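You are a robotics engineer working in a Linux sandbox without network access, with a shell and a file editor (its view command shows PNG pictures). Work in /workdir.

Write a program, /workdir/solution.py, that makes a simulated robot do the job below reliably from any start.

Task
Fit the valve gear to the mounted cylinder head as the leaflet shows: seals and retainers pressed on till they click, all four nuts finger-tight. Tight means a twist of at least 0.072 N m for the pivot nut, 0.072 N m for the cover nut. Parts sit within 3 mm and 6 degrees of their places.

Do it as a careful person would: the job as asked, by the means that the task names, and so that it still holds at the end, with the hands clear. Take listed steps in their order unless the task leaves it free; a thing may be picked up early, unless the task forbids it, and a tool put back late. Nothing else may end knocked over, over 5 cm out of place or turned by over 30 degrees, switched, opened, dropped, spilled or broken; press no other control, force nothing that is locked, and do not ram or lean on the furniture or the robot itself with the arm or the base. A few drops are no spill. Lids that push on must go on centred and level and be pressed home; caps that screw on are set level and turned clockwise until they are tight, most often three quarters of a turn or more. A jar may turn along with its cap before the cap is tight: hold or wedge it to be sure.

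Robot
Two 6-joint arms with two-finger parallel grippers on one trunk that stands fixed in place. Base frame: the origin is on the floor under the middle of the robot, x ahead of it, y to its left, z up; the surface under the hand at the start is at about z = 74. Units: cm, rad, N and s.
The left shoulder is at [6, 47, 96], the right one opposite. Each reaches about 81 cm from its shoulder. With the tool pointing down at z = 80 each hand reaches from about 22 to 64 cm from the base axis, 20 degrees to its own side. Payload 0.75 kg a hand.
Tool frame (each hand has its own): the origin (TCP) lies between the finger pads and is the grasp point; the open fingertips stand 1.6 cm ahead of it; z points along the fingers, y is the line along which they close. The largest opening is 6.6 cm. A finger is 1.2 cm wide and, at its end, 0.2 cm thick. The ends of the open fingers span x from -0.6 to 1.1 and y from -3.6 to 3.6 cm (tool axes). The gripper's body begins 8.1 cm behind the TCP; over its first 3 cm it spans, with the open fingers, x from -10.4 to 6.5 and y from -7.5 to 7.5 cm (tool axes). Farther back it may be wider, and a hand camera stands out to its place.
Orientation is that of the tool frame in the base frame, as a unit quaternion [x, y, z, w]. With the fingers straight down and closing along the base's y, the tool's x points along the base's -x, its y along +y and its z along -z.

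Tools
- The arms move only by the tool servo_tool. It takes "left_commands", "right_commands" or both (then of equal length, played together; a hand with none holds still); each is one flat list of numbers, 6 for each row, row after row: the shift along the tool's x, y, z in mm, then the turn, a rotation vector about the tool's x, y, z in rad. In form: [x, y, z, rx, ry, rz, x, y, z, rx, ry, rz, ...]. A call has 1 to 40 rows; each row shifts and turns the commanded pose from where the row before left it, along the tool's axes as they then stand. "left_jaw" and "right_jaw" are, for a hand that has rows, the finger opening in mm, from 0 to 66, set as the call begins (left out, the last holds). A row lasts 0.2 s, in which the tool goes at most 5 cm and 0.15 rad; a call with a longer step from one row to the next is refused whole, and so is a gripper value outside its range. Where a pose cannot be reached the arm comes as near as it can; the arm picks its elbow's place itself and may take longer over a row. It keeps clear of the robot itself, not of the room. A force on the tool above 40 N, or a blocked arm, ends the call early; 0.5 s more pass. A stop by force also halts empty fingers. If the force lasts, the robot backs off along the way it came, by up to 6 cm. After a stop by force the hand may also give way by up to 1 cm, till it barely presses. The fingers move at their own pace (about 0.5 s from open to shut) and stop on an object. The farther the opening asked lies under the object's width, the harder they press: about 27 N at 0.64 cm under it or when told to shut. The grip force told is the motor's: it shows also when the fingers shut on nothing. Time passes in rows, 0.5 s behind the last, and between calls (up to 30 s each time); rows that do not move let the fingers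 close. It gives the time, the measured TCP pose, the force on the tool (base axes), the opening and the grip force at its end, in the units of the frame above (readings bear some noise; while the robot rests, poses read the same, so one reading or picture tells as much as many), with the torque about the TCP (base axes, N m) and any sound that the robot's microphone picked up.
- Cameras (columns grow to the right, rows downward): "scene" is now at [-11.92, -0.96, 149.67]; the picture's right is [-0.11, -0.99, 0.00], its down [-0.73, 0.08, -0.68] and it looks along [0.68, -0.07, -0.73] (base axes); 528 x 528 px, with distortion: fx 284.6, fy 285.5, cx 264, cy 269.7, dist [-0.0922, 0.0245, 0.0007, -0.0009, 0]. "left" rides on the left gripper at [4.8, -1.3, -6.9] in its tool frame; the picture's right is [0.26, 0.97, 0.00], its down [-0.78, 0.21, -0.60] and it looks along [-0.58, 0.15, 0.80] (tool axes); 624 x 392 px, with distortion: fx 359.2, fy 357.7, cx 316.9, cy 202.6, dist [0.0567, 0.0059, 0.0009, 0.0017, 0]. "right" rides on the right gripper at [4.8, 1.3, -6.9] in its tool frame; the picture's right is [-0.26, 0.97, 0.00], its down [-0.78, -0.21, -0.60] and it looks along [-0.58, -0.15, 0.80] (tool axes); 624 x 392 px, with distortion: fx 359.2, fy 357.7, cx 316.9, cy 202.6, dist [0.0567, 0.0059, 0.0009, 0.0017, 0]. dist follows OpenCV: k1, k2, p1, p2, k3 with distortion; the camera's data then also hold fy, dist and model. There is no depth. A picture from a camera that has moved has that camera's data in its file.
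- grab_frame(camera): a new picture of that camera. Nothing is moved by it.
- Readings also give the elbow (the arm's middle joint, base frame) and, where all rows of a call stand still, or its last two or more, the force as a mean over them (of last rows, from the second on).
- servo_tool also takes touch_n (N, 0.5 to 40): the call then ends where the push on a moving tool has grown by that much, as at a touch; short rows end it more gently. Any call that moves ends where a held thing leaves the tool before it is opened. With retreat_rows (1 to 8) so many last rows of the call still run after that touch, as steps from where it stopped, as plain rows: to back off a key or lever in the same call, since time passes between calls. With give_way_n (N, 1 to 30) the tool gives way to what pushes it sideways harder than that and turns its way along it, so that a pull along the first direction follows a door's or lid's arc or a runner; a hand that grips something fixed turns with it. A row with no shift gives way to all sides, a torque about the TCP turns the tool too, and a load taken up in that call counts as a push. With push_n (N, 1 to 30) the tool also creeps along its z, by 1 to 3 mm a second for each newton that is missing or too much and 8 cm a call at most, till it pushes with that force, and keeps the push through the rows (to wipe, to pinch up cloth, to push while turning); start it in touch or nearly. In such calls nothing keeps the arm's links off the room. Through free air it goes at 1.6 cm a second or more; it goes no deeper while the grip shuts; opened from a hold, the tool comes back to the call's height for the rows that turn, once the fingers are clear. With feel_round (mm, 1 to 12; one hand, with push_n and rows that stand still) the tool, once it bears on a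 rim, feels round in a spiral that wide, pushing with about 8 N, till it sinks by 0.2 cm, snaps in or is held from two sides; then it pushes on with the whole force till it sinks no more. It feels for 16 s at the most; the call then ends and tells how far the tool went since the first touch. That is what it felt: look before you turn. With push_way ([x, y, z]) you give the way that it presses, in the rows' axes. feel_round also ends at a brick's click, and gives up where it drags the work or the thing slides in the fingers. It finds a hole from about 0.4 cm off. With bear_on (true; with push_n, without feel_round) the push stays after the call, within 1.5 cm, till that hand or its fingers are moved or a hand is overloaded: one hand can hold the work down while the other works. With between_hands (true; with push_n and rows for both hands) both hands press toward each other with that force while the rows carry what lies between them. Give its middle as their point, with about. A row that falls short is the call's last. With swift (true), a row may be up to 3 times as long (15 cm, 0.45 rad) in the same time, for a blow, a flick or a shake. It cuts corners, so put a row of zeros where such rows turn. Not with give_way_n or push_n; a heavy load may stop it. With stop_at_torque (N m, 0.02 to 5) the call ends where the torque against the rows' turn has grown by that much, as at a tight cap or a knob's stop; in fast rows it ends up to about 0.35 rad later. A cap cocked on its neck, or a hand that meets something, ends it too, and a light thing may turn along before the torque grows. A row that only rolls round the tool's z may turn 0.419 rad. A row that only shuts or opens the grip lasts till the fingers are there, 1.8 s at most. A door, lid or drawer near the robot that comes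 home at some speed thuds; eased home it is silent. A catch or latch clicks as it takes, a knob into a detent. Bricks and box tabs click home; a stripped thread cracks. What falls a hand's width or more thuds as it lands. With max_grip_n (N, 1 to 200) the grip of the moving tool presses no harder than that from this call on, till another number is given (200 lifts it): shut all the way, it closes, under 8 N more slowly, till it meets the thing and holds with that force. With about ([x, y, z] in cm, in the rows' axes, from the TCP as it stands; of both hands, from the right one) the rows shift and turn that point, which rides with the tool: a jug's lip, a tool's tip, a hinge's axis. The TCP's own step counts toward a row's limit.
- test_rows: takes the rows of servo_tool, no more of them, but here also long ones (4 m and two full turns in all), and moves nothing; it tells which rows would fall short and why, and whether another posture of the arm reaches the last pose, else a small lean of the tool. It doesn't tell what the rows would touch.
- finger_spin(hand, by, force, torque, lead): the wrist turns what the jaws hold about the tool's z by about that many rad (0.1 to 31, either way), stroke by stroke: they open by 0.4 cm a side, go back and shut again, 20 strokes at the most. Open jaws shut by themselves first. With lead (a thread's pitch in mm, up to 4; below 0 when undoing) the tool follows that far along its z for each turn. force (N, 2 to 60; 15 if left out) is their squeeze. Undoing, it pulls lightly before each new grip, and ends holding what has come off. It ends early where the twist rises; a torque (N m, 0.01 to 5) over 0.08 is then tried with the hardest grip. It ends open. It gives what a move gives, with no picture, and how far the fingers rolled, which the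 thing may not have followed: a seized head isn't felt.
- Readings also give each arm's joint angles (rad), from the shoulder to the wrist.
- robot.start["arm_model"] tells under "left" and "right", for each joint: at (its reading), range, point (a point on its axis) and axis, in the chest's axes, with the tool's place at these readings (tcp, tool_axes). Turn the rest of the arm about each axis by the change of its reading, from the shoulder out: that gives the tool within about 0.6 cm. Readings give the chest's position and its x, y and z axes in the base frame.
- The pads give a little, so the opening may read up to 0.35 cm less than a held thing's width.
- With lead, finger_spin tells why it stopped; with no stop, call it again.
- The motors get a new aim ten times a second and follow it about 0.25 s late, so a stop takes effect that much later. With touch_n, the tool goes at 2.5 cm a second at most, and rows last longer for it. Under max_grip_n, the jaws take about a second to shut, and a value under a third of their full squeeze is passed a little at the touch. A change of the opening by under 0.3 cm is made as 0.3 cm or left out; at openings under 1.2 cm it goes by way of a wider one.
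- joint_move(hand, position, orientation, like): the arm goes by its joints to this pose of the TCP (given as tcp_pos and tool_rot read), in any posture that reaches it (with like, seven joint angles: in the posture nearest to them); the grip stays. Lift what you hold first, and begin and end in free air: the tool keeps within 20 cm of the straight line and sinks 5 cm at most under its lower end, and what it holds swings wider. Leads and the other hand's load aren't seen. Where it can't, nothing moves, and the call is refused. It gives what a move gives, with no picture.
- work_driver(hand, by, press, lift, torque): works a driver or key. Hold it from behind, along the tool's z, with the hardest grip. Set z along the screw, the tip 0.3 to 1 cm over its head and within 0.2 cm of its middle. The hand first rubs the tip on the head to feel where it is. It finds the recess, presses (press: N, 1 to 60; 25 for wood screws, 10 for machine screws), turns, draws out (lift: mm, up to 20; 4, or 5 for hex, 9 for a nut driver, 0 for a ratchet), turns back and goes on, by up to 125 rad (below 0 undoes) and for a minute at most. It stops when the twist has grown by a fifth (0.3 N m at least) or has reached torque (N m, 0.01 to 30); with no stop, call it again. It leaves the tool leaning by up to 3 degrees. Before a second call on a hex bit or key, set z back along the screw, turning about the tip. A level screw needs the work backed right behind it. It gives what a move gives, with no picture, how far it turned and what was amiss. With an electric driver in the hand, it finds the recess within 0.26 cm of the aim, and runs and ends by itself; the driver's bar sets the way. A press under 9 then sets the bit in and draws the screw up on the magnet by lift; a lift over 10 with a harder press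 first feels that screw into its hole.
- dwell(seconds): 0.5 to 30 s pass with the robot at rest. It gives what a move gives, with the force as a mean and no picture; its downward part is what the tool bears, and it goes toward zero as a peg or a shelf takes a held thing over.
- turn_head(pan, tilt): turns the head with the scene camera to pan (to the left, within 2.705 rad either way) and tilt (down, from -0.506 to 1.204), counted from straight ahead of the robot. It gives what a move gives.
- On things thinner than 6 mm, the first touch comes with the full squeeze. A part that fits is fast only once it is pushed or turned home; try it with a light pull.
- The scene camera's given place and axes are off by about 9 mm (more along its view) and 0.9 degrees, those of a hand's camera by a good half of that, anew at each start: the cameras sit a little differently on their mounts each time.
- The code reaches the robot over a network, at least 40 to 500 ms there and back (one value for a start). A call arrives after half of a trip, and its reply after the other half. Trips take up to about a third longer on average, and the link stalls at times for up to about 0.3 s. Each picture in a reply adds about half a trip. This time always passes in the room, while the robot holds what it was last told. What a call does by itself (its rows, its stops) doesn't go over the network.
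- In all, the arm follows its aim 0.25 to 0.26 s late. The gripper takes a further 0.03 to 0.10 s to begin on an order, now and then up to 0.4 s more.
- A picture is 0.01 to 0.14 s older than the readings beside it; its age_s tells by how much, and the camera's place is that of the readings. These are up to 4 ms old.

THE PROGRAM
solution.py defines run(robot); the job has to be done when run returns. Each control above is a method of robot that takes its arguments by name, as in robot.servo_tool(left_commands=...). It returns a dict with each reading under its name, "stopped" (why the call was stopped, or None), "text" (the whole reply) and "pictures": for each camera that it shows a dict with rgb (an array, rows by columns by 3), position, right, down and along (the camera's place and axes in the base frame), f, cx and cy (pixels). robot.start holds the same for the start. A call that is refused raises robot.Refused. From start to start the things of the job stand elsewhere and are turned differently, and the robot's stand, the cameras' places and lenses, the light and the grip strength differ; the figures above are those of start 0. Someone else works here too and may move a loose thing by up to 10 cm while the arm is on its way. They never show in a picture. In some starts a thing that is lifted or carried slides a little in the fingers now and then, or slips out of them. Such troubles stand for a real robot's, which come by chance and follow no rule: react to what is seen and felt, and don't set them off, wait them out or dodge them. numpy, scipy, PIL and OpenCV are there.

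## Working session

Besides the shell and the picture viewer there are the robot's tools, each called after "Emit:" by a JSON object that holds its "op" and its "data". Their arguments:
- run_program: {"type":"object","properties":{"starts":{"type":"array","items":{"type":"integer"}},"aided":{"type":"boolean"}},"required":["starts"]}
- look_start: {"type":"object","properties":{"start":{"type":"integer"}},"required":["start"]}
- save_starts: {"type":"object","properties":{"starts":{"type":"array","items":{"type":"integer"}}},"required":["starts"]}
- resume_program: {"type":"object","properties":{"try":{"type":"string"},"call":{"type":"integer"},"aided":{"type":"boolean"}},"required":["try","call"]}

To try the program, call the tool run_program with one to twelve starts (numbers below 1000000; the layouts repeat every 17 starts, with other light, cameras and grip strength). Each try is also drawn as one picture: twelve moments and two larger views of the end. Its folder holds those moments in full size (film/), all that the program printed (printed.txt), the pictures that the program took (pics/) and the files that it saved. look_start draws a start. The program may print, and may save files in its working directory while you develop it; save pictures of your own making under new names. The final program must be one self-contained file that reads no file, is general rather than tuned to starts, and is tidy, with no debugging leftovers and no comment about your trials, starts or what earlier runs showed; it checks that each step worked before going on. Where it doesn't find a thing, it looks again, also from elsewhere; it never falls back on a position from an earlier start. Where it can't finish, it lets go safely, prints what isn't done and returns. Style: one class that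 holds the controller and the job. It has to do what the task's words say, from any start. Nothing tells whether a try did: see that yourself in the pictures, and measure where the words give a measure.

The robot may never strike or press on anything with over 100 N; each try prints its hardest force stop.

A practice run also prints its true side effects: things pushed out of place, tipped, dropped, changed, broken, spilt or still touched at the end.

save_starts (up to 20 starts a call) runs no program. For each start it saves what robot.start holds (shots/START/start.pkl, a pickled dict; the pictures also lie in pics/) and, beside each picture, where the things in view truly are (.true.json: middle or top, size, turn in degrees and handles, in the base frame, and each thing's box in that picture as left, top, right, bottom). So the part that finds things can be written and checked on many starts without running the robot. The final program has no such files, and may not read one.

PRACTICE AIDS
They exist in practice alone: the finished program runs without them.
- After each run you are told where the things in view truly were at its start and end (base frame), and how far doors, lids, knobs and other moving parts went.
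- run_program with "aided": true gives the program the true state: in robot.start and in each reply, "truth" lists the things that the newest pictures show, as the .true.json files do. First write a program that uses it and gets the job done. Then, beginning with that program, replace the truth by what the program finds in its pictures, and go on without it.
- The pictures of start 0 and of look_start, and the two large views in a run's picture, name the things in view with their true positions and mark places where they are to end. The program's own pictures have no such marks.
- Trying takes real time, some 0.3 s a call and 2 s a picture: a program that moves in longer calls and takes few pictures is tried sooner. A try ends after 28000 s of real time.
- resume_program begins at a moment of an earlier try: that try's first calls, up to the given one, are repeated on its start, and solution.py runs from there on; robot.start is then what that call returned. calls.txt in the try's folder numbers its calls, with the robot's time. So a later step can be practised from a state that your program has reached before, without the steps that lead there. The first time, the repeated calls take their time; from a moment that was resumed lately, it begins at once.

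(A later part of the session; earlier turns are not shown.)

```bash
cd /workdir && ls -la . src dev && wc -l src/*.py dev/*.py && cat src/a_geom.py src/b_view.py
```

```text
.:
total 36
drwxr-xr-x  8 agent agent 4096 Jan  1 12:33 .
drwxr-xr-x 22 root  root  4096 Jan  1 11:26 ..
drwxr-xr-x  4 agent agent 4096 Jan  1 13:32 dev
drwxr-xr-x  2 agent agent 4096 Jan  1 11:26 pics
drwxr-xr-x 10 agent agent 4096 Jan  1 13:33 runs
drwxr-xr-x 19 agent agent 4096 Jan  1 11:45 shots
-rw-r--r--  1 agent agent 1143 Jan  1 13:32 solution.py
drwxr-xr-x  2 agent agent 4096 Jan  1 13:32 src
drwxr-xr-x  3 agent agent 4096 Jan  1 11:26 start0

dev:
total 11508
drwxr-xr-x 4 agent agent    4096 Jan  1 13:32 .
drwxr-xr-x 8 agent agent    4096 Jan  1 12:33 ..
drwxr-xr-x 2 agent agent    4096 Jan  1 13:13 __pycache__
-rw-r--r-- 1 agent agent 2784813 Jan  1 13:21 a.png
-rw-r--r-- 1 agent agent     940 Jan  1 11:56 an1.py
-rw-r--r-- 1 agent agent     930 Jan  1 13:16 an_fric.py
-rw-r--r-- 1 agent agent    1186 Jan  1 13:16 an_fric2.py
-rw-r--r-- 1 agent agent     908 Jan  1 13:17 an_fric3.py
-rw-r--r-- 1 agent agent    1134 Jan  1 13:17 an_fric4.py
-rw-r--r-- 1 agent agent 2060460 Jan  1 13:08 b.png
-rw-r--r-- 1 agent agent    1836 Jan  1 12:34 ba0.pkl
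-rw-r--r-- 1 agent agent    3386 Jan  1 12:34 ba0.py
-rw-r--r-- 1 agent agent    1325 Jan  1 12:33 common.py
-rw-r--r-- 1 agent agent    4926 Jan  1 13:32 devjob.py
-rw-r--r-- 1 agent agent     784 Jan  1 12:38 err1.py
-rw-r--r-- 1 agent agent    2667 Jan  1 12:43 err2.py
-rw-r--r-- 1 agent agent    1143 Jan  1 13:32 exp1.py
-rw-r--r-- 1 agent agent    1914 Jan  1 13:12 exp_fric.py
-rw-r--r-- 1 agent agent    2033 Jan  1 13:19 exp_press.py
-rw-r--r-- 1 agent agent    2859 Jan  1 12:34 fingfit.py
-rw-r--r-- 1 agent agent     659 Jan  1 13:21 gripview.py
-rw-r--r-- 1 agent agent    4511 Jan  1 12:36 head0.pkl
-rw-r--r-- 1 agent agent    4511 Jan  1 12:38 head1.pkl
-rw-r--r-- 1 agent agent    3364 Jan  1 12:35 headfit.py
-rw-r--r-- 1 agent agent     554 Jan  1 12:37 headfit2.py
-rw-r--r-- 1 agent agent     853 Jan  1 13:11 k1.py
-rw-r--r-- 1 agent agent    1180 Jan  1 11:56 kin.py
-rw-r--r-- 1 agent agent   19511 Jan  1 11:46 layouts.txt
-rw-r--r-- 1 agent agent    2664 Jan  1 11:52 lib0.py
-rw-r--r-- 1 agent agent 3616700 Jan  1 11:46 m1.png
-rw-r--r-- 1 agent agent 3145277 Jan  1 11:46 m2.png
-rw-r--r-- 1 agent agent     691 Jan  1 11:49 mont.py
-rw-r--r-- 1 agent agent     457 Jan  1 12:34 mount0.pkl
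-rw-r--r-- 1 agent agent     836 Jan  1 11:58 ms.py
drwxr-xr-x 2 agent agent    4096 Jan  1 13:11 old
-rw-r--r-- 1 agent agent    4321 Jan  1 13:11 partfit.py
-rw-r--r-- 1 agent agent    2365 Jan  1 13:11 pfit.py
-rw-r--r-- 1 agent agent    2672 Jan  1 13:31 plantest.py

src:
total 88
drwxr-xr-x 2 agent agent  4096 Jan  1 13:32 .
drwxr-xr-x 8 agent agent  4096 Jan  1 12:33 ..
-rw-r--r-- 1 agent agent  7046 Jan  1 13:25 a_geom.py
-rw-r--r-- 1 agent agent  9810 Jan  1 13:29 b_view.py
-rw-r--r-- 1 agent agent  8788 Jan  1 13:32 c_parts.py
-rw-r--r-- 1 agent agent  3732 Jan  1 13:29 d_arm.py
-rw-r--r-- 1 agent agent 10541 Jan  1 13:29 e_drive.py
-rw-r--r-- 1 agent agent  7736 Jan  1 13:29 f_see.py
-rw-r--r-- 1 agent agent 12361 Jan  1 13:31 g_plan.py
-rw-r--r-- 1 agent agent  6024 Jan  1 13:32 h_act.py
   185 src/a_geom.py
   163 src/b_view.py
   149 src/c_parts.py
    87 src/d_arm.py
   200 src/e_drive.py
   128 src/f_see.py
   225 src/g_plan.py
   116 src/h_act.py
    18 dev/an1.py
    18 dev/an_fric.py
    21 dev/an_fric2.py
    15 dev/an_fric3.py
    19 dev/an_fric4.py
    39 dev/ba0.py
    24 dev/common.py
    65 dev/devjob.py
    12 dev/err1.py
    41 dev/err2.py
    20 dev/exp1.py
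    32 dev/exp_fric.py
    31 dev/exp_press.py
    42 dev/fingfit.py
    10 dev/gripview.py
    42 dev/headfit.py
     9 dev/headfit2.py
    19 dev/k1.py
    25 dev/kin.py
    47 dev/lib0.py
    13 dev/mont.py
    14 dev/ms.py
    55 dev/partfit.py
    36 dev/pfit.py
    41 dev/plantest.py
  1961 total
import functools
import itertools
import math
from types import SimpleNamespace as Record

import cv2
import numpy as np
from scipy.spatial.transform import Rotation

TABLE = 74.0
UP = np.array([0.0, 0.0, 1.0])
DEG = math.pi / 180


# ------------------------------------------------------------------------------- poses

def turn(vector):
    return cv2.Rodrigues(np.asarray(vector, float))[0]


def turn_vector(matrix):
    return Rotation.from_matrix(matrix[:3, :3]).as_rotvec()


def pose(place=(0, 0, 0), yaw=0.0, axes=None):
    out = np.eye(4)
    out[:3, :3] = turn([0, 0, yaw]) if axes is None else axes
    out[:3, 3] = place
    return out


def inv(a):
    return pose(-a[:3, :3].T @ a[:3, 3], axes=a[:3, :3].T)


def apply(a, points):
    return np.asarray(points, float) @ a[:3, :3].T + a[:3, 3]


def shifted(a, shift):
    return pose(a[:3, 3] + shift, axes=a[:3, :3])


def nudged(a, step):
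    """The pose shifted by step[:3] and turned about its own origin by step[3:]."""
    return pose(a[:3, 3] + step[:3], axes=turn(step[3:]) @ a[:3, :3])


def step_between(a, b):
    return np.r_[b[:3, 3] - a[:3, 3], turn_vector(b[:3, :3] @ a[:3, :3].T)]


def blend(a, b, share):
    return nudged(a, step_between(a, b) * share)


def yaw_of(a):
    return math.atan2(a[1, 0] - a[0, 1], a[0, 0] + a[1, 1])


def lean_of(a):
    return math.acos(min(1.0, max(-1.0, a[2, 2])))


def wrap(angle, period=2 * math.pi):
    return (angle + period / 2) % period - period / 2


def unit(v):
    return v / np.maximum(np.linalg.norm(v, axis=-1, keepdims=True), 1e-12)


def norm(v):
    return float(np.linalg.norm(v))


def level(yaw):
    return np.array([math.cos(yaw), math.sin(yaw), 0.0])


def bearing(v):
    return math.atan2(v[1], v[0])


# ------------------------------------------------------------------------------ shapes

def solid(low, high, holes=(), edges="lhs"):
    """The convex hull of two rings of corners, less its holes; low, high and side edges may be looked for."""
    low, high = np.array(low, float), np.array(high, float)
    corners = np.vstack([low, high])
    centre, after_low, after_high = corners.mean(0), np.roll(low, -1, 0), np.roll(high, -1, 0)
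    normals = np.vstack([np.cross(after_high - low, high - after_low),
                         np.cross(low, after_low).sum(0), np.cross(high, after_high).sum(0)])
    spots = np.vstack([(low + after_high) / 2, low[0], high[0]])
    normals = unit(normals) * np.sign(np.sum(normals * (spots - centre), 1))[:, None]
    return Record(low=low, high=high, holes=list(holes), edges=edges, centre=centre, normals=normals,
                  radius=np.linalg.norm(corners - centre, axis=1).max(), offsets=np.sum(normals * spots, 1))


def edge_samples(body, gap, edges=None):
    """Rows of (point, step along the edge, the normals of the two faces that meet there)."""
    k, n, low, high, rows = len(body.low), body.normals, body.low, body.high, []
    for i in range(k):
        j = (i + 1) % k
        for key, a, b, other in (("l", low[i], low[j], n[k]), ("h", high[i], high[j], n[k + 1]),
                                 ("s", low[i], high[i], n[i - 1])):
            if key in (edges or body.edges):
                count = int(norm(b - a) / gap + 0.613) or 1
                rows += [np.r_[a + (b - a) * (m + 0.5) / count, (b - a) / count, n[i], other] for m in range(count)]
    return rows + [row for hole in body.holes for row in edge_samples(hole, gap)]


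def span(body, eye, rays, grow):
    """Where the rays enter and leave a solid's hull, as shares of their length."""
    room, rate = body.offsets + grow - body.normals @ eye, rays @ body.normals.T
    rate[np.abs(rate) < 1e-9] = 1e-9
    at = room / rate
    return np.where(rate < 0, at, -np.inf).max(1), np.where(rate > 0, at, np.inf).min(1)


def prism(outline, z0, z1, holes=(), edges="lhs", top=None):
    def ring(points, z):
        return np.c_[np.array(points, float), np.full(len(points), z)]
    cuts = [prism(hole, z0, z1, edges="lh") if isinstance(hole, np.ndarray) else hole for hole in holes]
    return solid(ring(outline, z0), ring(outline if top is None else top, z1), cuts, edges)


def circle(radius, x=0.0, y=0.0, sides=20):
    angles = np.arange(sides) * 2 * math.pi / sides
    return np.c_[x + radius * np.cos(angles), y + radius * np.sin(angles)]


def post(radius, z0, z1, x=0.0, y=0.0, top=None, bore=0.0, edges="lhs"):
    holes = [circle(bore, x, y)] if bore else []
    return prism(circle(radius, x, y), z0, z1, holes, edges, None if top is None else circle(top, x, y))


def rounded(x0, x1, half, radius=0.0, steps=1):
    """The outline of a rectangle from x0 to x1 with its corners cut in so many steps."""
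    points = []
    for quarter, (x, y) in enumerate(((x1 - radius, half - radius), (x0 + radius, half - radius),
                                      (x0 + radius, radius - half), (x1 - radius, radius - half))):
        angles = (quarter + np.linspace(0, 1, steps + 1 if radius else 1)) * math.pi / 2
        points += [(x + radius * math.cos(a), y + radius * math.sin(a)) for a in angles]
    return np.array(points)


def shape(solids, gap=0.15):
    """Solids in a frame of their own, with sample points along their edges."""
    rows = np.array([row for body in solids for row in edge_samples(body, gap)]).reshape(-1, 12)
    corners = np.vstack([np.vstack([body.low, body.high]) for body in solids])
    centre = (corners.min(0) + corners.max(0)) / 2
    return Record(solids=solids, points=rows[:, :3], steps=rows[:, 3:6], first=rows[:, 6:9], second=rows[:, 9:],
                  crease=np.sum(rows[:, 6:9] * rows[:, 9:], 1) < 0.75, corners=corners, centre=centre,
                  radius=np.linalg.norm(corners - centre, axis=1).max())


def hides(form, eye, points, grow=-0.012):
    """Which of the points a shape hides from the eye."""
    rays = points - eye
    hidden, ways = np.zeros(len(points), bool), unit(rays)
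    for body in form.solids:
        to = body.centre - eye
        near = np.flatnonzero(~hidden & (to @ to - (ways @ to) ** 2 < (body.radius + abs(grow)) ** 2))
        if len(near):
            enter, leave = span(body, eye, rays[near], grow)
            enter, leave = np.maximum(enter, 0), np.minimum(leave, 1)
            hit = enter < leave
            for hole in body.holes:
                first, last = span(hole, eye, rays[near], -grow)
                hit &= (first > enter + 1e-6) | (last < leave - 1e-6)
            hidden[near] = hit
    return hidden


def gap_to(form, points, limit=3.0):
    """Roughly how far the nearest of the points lies outside a shape (below zero inside), up to a limit."""
    for body in form.solids:
        near = points[np.sum((points - body.centre) ** 2, 1) < (body.radius + max(limit, 0)) ** 2]
        if len(near):
            out = (near @ body.normals.T - body.offsets).max(1)
            for hole in body.holes:
                out = np.maximum(out, -(near @ hole.normals[:-2].T - hole.offsets[:-2]).max(1))
            limit = min(limit, out.min())
    return limit


# ---------------------------------------------------------------------------- pictures

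def view_of(picture, upright=True):
    """A picture without distortion (a hand's is also turned upright) and its camera's pose."""
    rgb = np.asarray(picture["rgb"])
    height, width = rgb.shape[:2]
    f, centre = float(picture["f"]), np.array([picture["cx"], picture["cy"]], float)
    lens = np.array([[f, 0, centre[0]], [0, picture.get("fy", f), centre[1]], [0, 0, 1]])
    plain = np.array([[f, 0, centre[0]], [0, f, centre[1]], [0, 0, 1]])
    maps = cv2.initUndistortRectifyMap(lens, np.array(picture.get("dist", np.zeros(5)), float), None, plain,
                                       (width, height), cv2.CV_32FC1)
    axes = Rotation.from_matrix(np.array([picture["right"], picture["down"], picture["along"]]).T).as_matrix()
    if upright:
        maps = [np.ascontiguousarray(m[::-1, ::-1]) for m in maps]
        centre, axes = np.array([width - 1, height - 1]) - centre, axes * [-1, -1, 1]
    rgb = cv2.remap(rgb.astype(np.float32), *maps, cv2.INTER_CUBIC, borderMode=cv2.BORDER_REPLICATE).clip(0, 255)
    valid = (maps[0] > 2) & (maps[0] < width - 3) & (maps[1] > 2) & (maps[1] < height - 3)
    place = pose(picture["position"], axes=axes)
    return Record(f=f, centre=centre, size=np.array([width, height]), rgb=rgb, valid=valid, read=place, pose=place,
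                  smooth=cv2.GaussianBlur(rgb, (0, 0), 0.6), held=[], slopes=None)


def project(view, points):
    local = apply(inv(view.pose), points)
    return local[..., :2] / np.maximum(local[..., 2:], 0.3) * view.f + view.centre


def rays_of(view, pixels):
    flat = (np.asarray(pixels, float) - view.centre) / view.f
    return np.concatenate([flat, np.ones_like(flat[..., :1])], -1) @ view.pose[:3, :3].T


def on_plane(view, pixels, z):
    rays = rays_of(view, pixels)
    return view.pose[:3, 3] + rays * ((z - view.pose[2, 3]) / np.minimum(rays[..., 2:], -1e-3))


def colours(view, pixels):
    pixels = np.asarray(pixels, np.float32)
    grid = pixels.reshape(-1, pixels.shape[-2], 2)
    out = cv2.remap(view.smooth, grid[..., 0], grid[..., 1], cv2.INTER_CUBIC, borderMode=cv2.BORDER_REPLICATE)
    return out.reshape(*pixels.shape[:-1], 3)


def sees(view, points, others=(), margin=0.06):
    """Which points lie in the picture, clear of the hand and of the other (shape, pose) pairs."""
    spots = np.round(project(view, points)).astype(int)
    seen = np.all((spots >= 0) & (spots < view.size), -1) & ((points - view.pose[:3, 3]) @ view.pose[:3, 2] > 1)
    seen[seen] = view.valid[spots[seen, 1], spots[seen, 0]]
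    blockers = [(form, view.pose @ place, margin) for form, place in view.held]
    for form, place, grow in blockers + [(form, place, -0.012) for form, place in others]:
        back, index = inv(place), np.flatnonzero(seen)
        seen[index] = ~hides(form, apply(back, view.pose[:3, 3]), apply(back, points[index]), grow)
    return seen


def outline(view, form, place, others=(), margin=0.06):
    """The edges of a shape that a view shows, and how they move in it with the shape's pose."""
    to_eye = apply(inv(place), view.pose[:3, 3]) - form.points
    rim = np.sum(to_eye * form.first, 1) * np.sum(to_eye * form.second, 1) < 0
    index = np.flatnonzero(rim | form.crease)
    index = index[sees(view, apply(place, form.points[index]), [(form, place), *others], margin)]
    points, steps = apply(place, form.points[index]), form.steps[index] @ place[:3, :3].T
    along = project(view, points + steps / 2) - project(view, points - steps / 2)
    weights = np.minimum(np.linalg.norm(along, axis=1) / 4, 1) * np.where(rim[index], 1.0, 0.6)
    normals = unit(along)[:, ::-1] * [1, -1]
    local = apply(inv(view.pose), points)
    rate = np.c_[normals, -np.sum(normals * local[:, :2], 1) / local[:, 2]] * view.f / local[:, 2:]
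    rate = rate @ view.pose[:3, :3].T
    return Record(index=index, pixels=project(view, points), along=unit(along), normals=normals, weights=weights,
                  jacobian=np.c_[rate, np.cross(points - place[:3, 3], rate)])


def edges_near(view, edge, reach, keep=5):
    """For each sample of an outline, where the picture has edges along its normal, and how clear they are."""
    offsets = np.arange(-reach - 1, reach + 1.01, 0.5)
    lines = edge.pixels[:, None] + edge.normals[:, None] * offsets[:, None]
    profile = np.mean([colours(view, lines + edge.along[:, None] * side) for side in (-1.3, 0, 1.3)], 0)
    slope = np.linalg.norm(profile[:, 2:] - profile[:, :-2], axis=2)
    left, mid, right = slope[:, :-2], slope[:, 1:-1], slope[:, 2:]
    clear = mid / (1.6 + 0.03 * profile[:, 2:-2].mean(2))
    clear = np.where((mid > left) & (mid >= right), clear ** 2 / (1 + clear ** 2), 0)
    spots = offsets[2:-2] + 0.25 * ((left - right) / np.minimum(left - 2 * mid + right, -1e-6)).clip(-1, 1)
    best = np.argsort(-mid * (clear > 0), 1)[:, :keep]
    strength = np.take_along_axis(mid, best, 1)
    return (np.take_along_axis(spots, best, 1),
            np.take_along_axis(clear, best, 1) * (strength / np.maximum(strength[:, :1], 1e-6)) ** 0.25)


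def match(spots, clear, moved, width):
    """Each sample's share of belief in the edges near it, their mean offset, and its best agreement."""
    belief = clear * np.exp(-0.5 * ((spots - moved[..., None]) / width) ** 2)
    total = belief.sum(-1)
    return total / (total + 0.25), np.sum(belief * spots, -1) / (total + 1e-12), belief.max(-1)


def fit(view, form, prior, spread, others=(), reach=8.0, start=None, tries=24, margin=0.06):
    """A shape's pose as a picture shows it, kept near a prior pose by the given spreads."""
    spread = np.asarray(spread, float)
    cover = np.diag(spread ** 2) if spread.ndim == 1 else spread
    stiffness, place = np.linalg.inv(cover), prior if start is None else start
    for width_of_search in (reach, min(reach, 4.0), 2.5):
        edge = outline(view, form, place, others, margin)
        length = edge.weights.sum()
        if length < 3:
            return Record(pose=prior, measured=prior, score=0.0, length=0.0, info=np.zeros((6, 6)), surprise=0.0)
        spots, clear = edges_near(view, edge, width_of_search + 1)
        jacobian, home = edge.jacobian, step_between(place, prior)
        weights = edge.weights * min(0.6, 60 / length)
        motion = jacobian.T @ (jacobian * edge.weights[:, None]) / length
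        root = np.linalg.cholesky(np.linalg.inv(stiffness + motion * 10 / width_of_search ** 2))
        steps = np.vstack([np.zeros(6), np.random.default_rng(0).normal(size=(tries - 1, 6)) @ root.T])
        for width in np.repeat(np.geomspace(max(width_of_search / 3.5, 0.9), 0.7, 5), 2):
            share, target, _ = match(spots, clear, steps @ jacobian.T, width)
            weighted = jacobian * (share * weights / width ** 2)[..., None]
            info = weighted.transpose(0, 2, 1) @ jacobian
            pull = np.einsum("hni,hn->hi", weighted, target) + stiffness @ home
            steps = np.linalg.solve(info + stiffness, pull[..., None])[..., 0]
        agree = match(spots, clear, steps @ jacobian.T, 0.9)[2]
        best = np.argmax(agree @ weights - 0.25 * np.sum((steps - home) @ stiffness * (steps - home), 1))
        place, tries = nudged(place, steps[best]), 1
    away = step_between(prior, place)
    unbiased = nudged(place, np.linalg.solve(info[best] + 0.3 * stiffness, stiffness @ away))
    return Record(pose=place, measured=unbiased, score=float(agree[best] @ edge.weights / length), length=length,
                  info=info[best], surprise=math.sqrt(away @ stiffness @ away))


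def slopes_of(view):
    """At half size, how clearly the picture has an edge at each pixel, for eight directions."""
    if view.slopes is None:
        across, down = (cv2.Sobel(view.smooth, cv2.CV_32F, *order, scale=1 / 8) for order in ((1, 0), (0, 1)))
        floor, view.slopes = 2.5 + 0.04 * view.smooth.mean(2), []
        for angle in np.arange(8) * math.pi / 8:
            normal = np.sum((across * math.cos(angle) + down * math.sin(angle)) ** 2, 2)
            skew = np.sum((down * math.cos(angle) - across * math.sin(angle)) ** 2, 2)
            slope = cv2.dilate(normal / (normal + 6 * skew + floor ** 2), np.ones((3, 3)))
            slope = cv2.GaussianBlur(slope, (0, 0), 1.2)
            view.slopes.append(cv2.resize(slope - cv2.blur(slope, (21, 21)) * 0.7, None, fx=0.5, fy=0.5,
                                          interpolation=cv2.INTER_AREA))
    return view.slopes


def sweep(view, form, places, reach, others=(), keep=4):
    """The poses, each shifted across the view by up to reach pixels, at which the edges agree best."""
    half, found, out = int(reach / 2) + 1, [], []
    padded = [np.pad(slope, half + 1) for slope in slopes_of(view)]
    for place in places:
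        edge = outline(view, form, place, others)
        total = np.zeros((2 * half + 1, 2 * half + 1), np.float32)
        bins = np.round(np.arctan2(edge.normals[:, 1], edge.normals[:, 0]) * 8 / math.pi).astype(int) % 8
        for (u, v), k, weight in zip(np.round((edge.pixels - 0.5) / 2).astype(int) + 1, bins, edge.weights):
            total += padded[k][v:v + 2 * half + 1, u:u + 2 * half + 1] * weight
        total /= edge.weights.sum() + 5
        peaks = np.argwhere(total == cv2.dilate(total, np.ones((5, 5))))
        for v, u in peaks[np.argsort(-total[peaks[:, 0], peaks[:, 1]])[:2]]:
            found.append((total[v, u], place, 2.0 * np.array([u - half, v - half])))
    for _, place, shift in sorted(found, key=lambda item: -item[0])[:keep]:
        eye, middle = view.pose[:3, 3], apply(place, form.centre)
        swing = turn(np.cross(unit(middle - eye), unit(rays_of(view, project(view, middle) + shift))))
        out.append(pose(eye - swing @ eye, axes=swing) @ place)
    return out
```

```bash
cd /workdir && cat src/c_parts.py src/d_arm.py
```

```text
# ------------------------------------------------------------ the hand, the head, the parts

def box(x0, x1, half, z0, z1, y=0.0, edges="lhs"):
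    return prism(rounded(x0, x1, half) + [0, y], z0, z1, edges=edges)


def slab(first, second, edges="lhs"):
    """A bar along x between two cross sections, each (x, half width, bottom, top)."""
    return solid(*([(x, w, z0), (x, -w, z0), (x, -w, z1), (x, w, z1)] for x, w, z0, z1 in (first, second)), edges=edges)


@functools.lru_cache(maxsize=200)
def fingers_form(opening, whole=False):
    """The fingers at an opening, in the tool's frame; whole, with the rest of the hand."""
    sections = [(1.6, -0.56, 0.56, 0.0, 0.16), (-2.6, -0.58, 1.43, 0.4, 2.0), (-4.3, -1.1, 2.5, 0.45, 3.0),
                (-8.1, -1.5, 2.5, 0.45, 3.2)]
    solids = []
    for side in (1, -1):
        rings = [[(x, side * (opening / 2 + y), z) for x, y in ((x0, y0), (x1, y0), (x1, y1), (x0, y1))]
                 for z, x0, x1, y0, y1 in sections]
        solids += [solid(rings[k], rings[k + 1], edges="" if k else "ls") for k in range(3)]
    if whole:
        solids += [box(-1.8, 2.6, 7.5, -11.1, -8.1), box(2.6, 6.5, 2.6, -9.5, -6.2), box(-10.4, -1.8, 3.5, -14.5, -10.2),
                   box(-3.2, 3.2, 3.5, -22, -11.1)]
    return shape(solids, 0.12)


def head_form():
    """The cylinder head; x points to its back, and its origin lies on the table under the cover studs."""
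    wall = rounded(-5.01, 5.01, 5.11, 2.02, 3)
    solids = [box(-6.05, 6.85, 7.45, 0, 0.95), prism(rounded(-5.61, 5.83, 6.11, 2.43, 3), 0.95, 7.27, edges="h"),
              prism(wall, 7.7, 8.3, [post(0.42, 7.7, 8.3, 2.8, y, edges="h") for y in (2.2, -2.2)], edges="l"),
              prism(wall, 8.3, 9.3, [rounded(-4.39, 4.39, 4.49, 1.46, 3)], edges="hs"), post(0.84, 8.3, 9.3, 2.4)]
    for side in (1, -1):
        solids += [post(0.9, 7.7, 9.3, 0, 5.7 * side), post(0.8, 8.3, 8.6, -2.3, 2.2 * side),
                   post(0.85, 8.3, 9.3, 0.4, 2.2 * side), post(0.52, 9.3, 12.14, 0.4, 2.2 * side),
                   post(0.32, 8.6, 11.06, -2.3, 2.2 * side), post(0.36, 9.3, 15.0, 0, 5.7 * side, edges="ls")]
        for x, y, radius, low, high, top in ((0, 5.7, 0.39, 15.0, 16.0, 0.31), (0.4, 2.2, 0.38, 12.14, 14.0, 0.3),
                                             (-2.3, 2.2, 0.26, 11.06, 12.3, 0.18)):
            solids += [post(radius, low, high - 0.1, x, y * side, edges="s"),
                       post(radius, high - 0.1, high, x, y * side, top, edges="hs")]
        solids += [prism(circle(0.55, x, 6.5 * side, 6), 0.95, 1.33) for x in (-5.07, 5.92)]
    return shape(solids, 0.2)


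def part_forms():
    """Each part stands on its origin, turned as it goes on the head."""
    holes = [circle(radius, x, y) for y in (2.2, -2.2) for radius, x in ((0.586, 0), (0.352, 2.4))]
    rim, pipe = rounded(-5.0, 5.0, 5.1, 2.0, 3), circle(0.4, 0, 6.28, 12)
    return {
        "seal": shape([post(0.65, 0, 0.9, bore=0.345)]),
        "spring": shape([post(1.15, 0, 3.0, bore=0.85)]),
        "retainer": shape([post(1.2, 0.45, 0.9, bore=0.3), post(0.8, 0, 0.45, bore=0.3)]),
        "plate": shape([prism(rounded(-1.05, 3.27, 3.3, 0.8), 0, 0.2, holes, "hs"), box(0.44, 2.77, 0.67, 0.2, 1.55)], 0.12),
        "rod": shape([post(0.3, 0.2, 10.7, edges="s"), post(0.3, 10.7, 10.9, top=0.12, edges="hs"),
                      post(0.12, 0, 0.2, top=0.3, edges="ls")], 0.2),
        "rocker": shape([post(0.85, 0, 0.89, bore=0.52), post(0.715, 0, 0.745, 2.4),
                         slab((-0.5, 0.67, 0.25, 0.86), (-3.21, 0.4, 0.26, 0.735), "hs"),
                         slab((0.5, 0.66, 0.25, 0.86), (2.4, 0.6, 0.38, 0.78), "s"),
                         post(0.715, 0.745, 1.0, 2.4, top=0.46, edges="hs")], 0.1),
        "pivot nut": shape([prism(circle(0.81, sides=6), 0, 1.2, [circle(0.405)])], 0.1),
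        "gasket": shape([prism(rim, 0, 0.2, [rounded(-4.315, 4.315, 4.42, 1.37, 3)])]
                        + [post(0.89, 0, 0.2, 0, y, bore=0.455) for y in (5.7, -5.7)], 0.2),
        "cover": shape([prism(rim, 0, 5.17), prism(rim, 5.17, 5.59, edges="hs", top=rounded(-4.54, 4.54, 4.63, 1.55, 3)),
                        box(-2.87, 2.87, 0.89, 5.59, 7.0),
                        solid(np.c_[np.full(12, 2.87), pipe], np.c_[np.full(12, 4.3), pipe], edges="hs")]
                       + [post(0.9, 0, 5.5, 0, y, bore=0.42) for y in (5.7, -5.7)], 0.2),
        "cover nut": shape([prism(circle(0.755, sides=6), 0.12, 1.0, [circle(0.405)]), post(0.9, 0, 0.12, bore=0.405)], 0.1),
        "stand": shape([box(-1.5, 1.5, 4.0, 0, 3.0)], 0.2),
        "head": head_form()}


def cloud_of(form, gap=0.3):
    """Points all over a shape's sides and tops, for keeping the hand clear of it."""
    points = []
    for body in form.solids:
        step = gap * (1.6 if body.radius > 6 else 1)
        points += [row[:3] for row in edge_samples(body, gap, "lh")]
        after_low, after_high, lid = np.roll(body.low, -1, 0), np.roll(body.high, -1, 0), body.high.mean(0)
        for a, b, c, d in zip(body.low, after_low, body.high, after_high):
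            across = np.linspace(0, 1, int(norm(b - a) / step) + 1, endpoint=False)[:, None]
            low, high = a + (b - a) * across, c + (d - c) * across
            side = [low + (high - low) * share for share in np.linspace(0, 1, int(norm(c - a) / step) + 2)]
            top = [high + (lid - high) * share for share in np.linspace(0, 1, int(norm(lid - c) / step) + 2)]
            spots = np.vstack(side + top)
            for hole in body.holes:
                spots = spots[(spots @ hole.normals[:-2].T - hole.offsets[:-2]).max(1) > 0]
            points += list(spots)
    points = np.array(points)
    return points[np.unique(np.round(points / (0.6 * gap)), axis=0, return_index=True)[1]]


# The turn after which a thing looks the same; 0 for a round one.
PERIOD = {"seal": 0, "spring": 0, "retainer": 0, "rod": 0, "pivot nut": math.pi / 3, "cover nut": math.pi / 3,
          "gasket": math.pi, "stand": math.pi, "plate": 2 * math.pi, "rocker": 2 * math.pi, "cover": 2 * math.pi,
          "head": 2 * math.pi}


def grips_of(name):
    """Where a part is taken: (x, y, height of the fingertips, heading of the hand, width, cost)."""
    both = (0, math.pi)
    if name == "plate":
        return ([(x, 0, 0.8, way, 1.34, 0.0) for x in (1.6, 2.2) for way in both]
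                + [(1.6, 0, 0.8, way + math.pi / 2, 2.33, 0.0) for way in both])
    if name == "rocker":
        return [(x, 0, 0.42, way, width, cost) for x, width, cost in ((0, 1.7, 0.0), (-1.6, 1.2, 0.6)) for way in both]
    if name == "gasket":
        corners = [(side * 3.0 + 1.6 * math.cos(a), -3.1 + 1.6 * math.sin(a), a + math.pi / 2)
                   for side, angles in ((1, (-15, -45, -75)), (-1, (-105, -135, -165))) for a in np.array(angles) * DEG]
        sides = [(x, -4.76, 0.0) for x in (-2.3, 2.3)] + [(-4.66, y, math.pi / 2) for y in (-2.3, 0, 2.3)]
        return [(x, y, 0.05, heading + way, 0.67, cost) for spots, cost in ((sides, 0.0), (corners, 0.4))
                for x, y, heading in spots for way in both]
    if name == "cover":
        return ([(x, 0, 6.1, way, 1.78, 0.3 * abs(x)) for x in (-1.8, 0, 1.8) for way in both]
                + [(0, y, 4.2, way + math.pi / 2, 1.8, 4.0) for y in (5.85, -5.85) for way in both])
    height, width = {"seal": (0.4, 1.3), "spring": (2.0, 2.3), "retainer": (0.52, 2.4), "rod": (9.0, 0.6),
                     "pivot nut": (0.6, 1.4), "cover nut": (0.55, 1.3)}[name]
    return [(0, 0, height, 0, width, 0.0)]


def hand_pose(spot, heading, tilt, over):
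    """The tool's pose with its fingertips at the spot."""
    axes = tool_axes(heading, tilt, over)
    return pose(np.array(spot, float) - 1.6 * axes[:, 2], axes=axes)


def seat(name, x, y, z, entry, free=False):
    """A part's place on the head, and the height at which it meets the stud, stem or hole that leads it there."""
    return Record(name=name, place=pose([x, y, z]), entry=entry, period=0 if free else PERIOD[name])


def assembly():
    """The leaflet's steps in their order."""
    sides = (1, -1)
    return [[seat("seal", -2.3, 2.2 * s, 8.6, 12.3) for s in sides],
            [seat("spring", -2.3, 2.2 * s, 8.3, 12.3) for s in sides],
            [seat("retainer", -2.3, 2.2 * s, 10.85, 12.3) for s in sides],
            [seat("plate", 0.4, 0, 9.3, 14.0)],
            [seat("rod", 2.8, 2.2 * s, 1.5, 9.5) for s in sides],
            [seat("rocker", 0.4, 2.2 * s, 12.14, 14.0) for s in sides],
            [seat("pivot nut", 0.4, 2.2 * s, 13.05, 14.0, True) for s in sides],
            [seat("gasket", 0, 0, 9.3, 16.0)],
            [seat("cover", 0, 0, 9.5, 16.0)],
            [seat("cover nut", 0, 5.7 * s, 15.0, 16.0, True) for s in sides]]


SQUEEZE = {"gasket": 6.0}


# -------------------------------------------------------------------------- kinematics

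JOINTS = [0, 1, 3, 4, 5, 6]


def about_y(angle):
    c, s = math.cos(angle), math.sin(angle)
    return np.array([[c, 0, s], [0, 1, 0], [-s, 0, c]])


def about_z(angle):
    c, s = math.cos(angle), math.sin(angle)
    return np.array([[c, -s, 0], [s, c, 0], [0, 0, 1]])


def links_of(model, chest):
    """An arm's measures, from the robot's own model of it."""
    at, points = np.array(model["at"])[JOINTS], np.array(model["point"])[JOINTS] + chest
    side = np.sign(model["axis"][0][2])
    upper = about_y(-at[1]) @ about_z(-side * at[0]) @ (points[2] - points[1])
    return Record(shoulder=points[1], upper=upper * [1, 0, 1], fore=norm(points[4] - points[2]),
                  hand=norm(model["tcp"] + chest - points[4]), signs=np.array([side, 1, 1, side, 1, side]),
                  limits=np.array(model["range"])[JOINTS])


def forward(links, q, full=False):
    """The tool's pose at these joint angles; in full, also a point on each joint's axis, and the axes."""
    waist = about_z(q[0])
    fore = waist @ about_y(q[1] + q[2])
    rolled = fore @ about_z(q[3])
    axes = rolled @ about_y(q[4]) @ about_z(q[5])
    elbow = links.shoulder + waist @ about_y(q[1]) @ links.upper
    wrist = elbow + fore[:, 2] * links.fore
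    tool = pose(wrist + axes[:, 2] * links.hand, axes=axes)
    if not full:
        return tool
    return (tool, np.array([links.shoulder, links.shoulder, elbow, wrist, wrist, wrist]),
            np.array([UP, waist[:, 1], waist[:, 1], fore[:, 2], rolled[:, 1], axes[:, 2]]))


def jacobian_of(links, q):
    tool, points, axes = forward(links, q, True)
    return np.vstack([np.cross(axes, tool[:3, 3] - points).T, axes.T])


def inverse(links, tool, bend=1):
    """The joint angles for a tool pose, with the wrist bent this way, or None out of reach."""
    wrist = tool[:3, 3] - tool[:3, 2] * links.hand - links.shoulder
    upper, fore, distance = norm(links.upper), links.fore, norm(wrist)
    if not 12 < distance < upper + fore:
        return None
    crook = math.atan2(links.upper[0], links.upper[2])
    lift = math.acos((distance ** 2 + upper ** 2 - fore ** 2) / (2 * distance * upper))
    a, b = bearing(wrist), math.acos(wrist[2] / distance) - lift - crook
    c = math.acos((distance ** 2 - upper ** 2 - fore ** 2) / (2 * upper * fore)) + crook
    rest = (about_z(a) @ about_y(b + c)).T @ tool[:3, :3]
    return np.array([a, b, c, math.atan2(bend * rest[1, 2], bend * rest[0, 2]), bend * lean_of(rest),
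                     math.atan2(bend * rest[2, 1], -bend * rest[2, 0])])


def weight_on(links, q):
    """Roughly the torque (N m) that the arm's own weight puts on each joint."""
    tool, points, axes = forward(links, q, True)
    masses = [(0.8, (points[1] + points[2]) / 2, 2), (0.9, (points[2] + 2 * points[3]) / 3, 3),
              (0.9, apply(tool, [-1, 0, -10]), 6)]
    return sum(np.sum(axes * np.cross(middle - points, -0.098 * mass * UP), 1) * (np.arange(6) < count)
               for mass, middle, count in masses)


def tool_axes(heading, tilt, over):
    """The fingers down and tilted toward the heading, with the camera over them or under them."""
    return about_z(heading) @ about_y(math.pi - tilt) @ about_z(math.pi * over)


def carried_to(point, origin):
    """How a small shift and turn about the origin moves a pose that lies at the point."""
    out = np.eye(6)
    out[:3, 3:] = np.cross(np.eye(3), point - origin).T
    return out


def spread_along(axes, spread):
    """The covariance, in base axes, of shifts and turns with these spreads along the given axes."""
    both = np.kron(np.eye(2), axes[:3, :3]) * spread
    return both @ both.T
```

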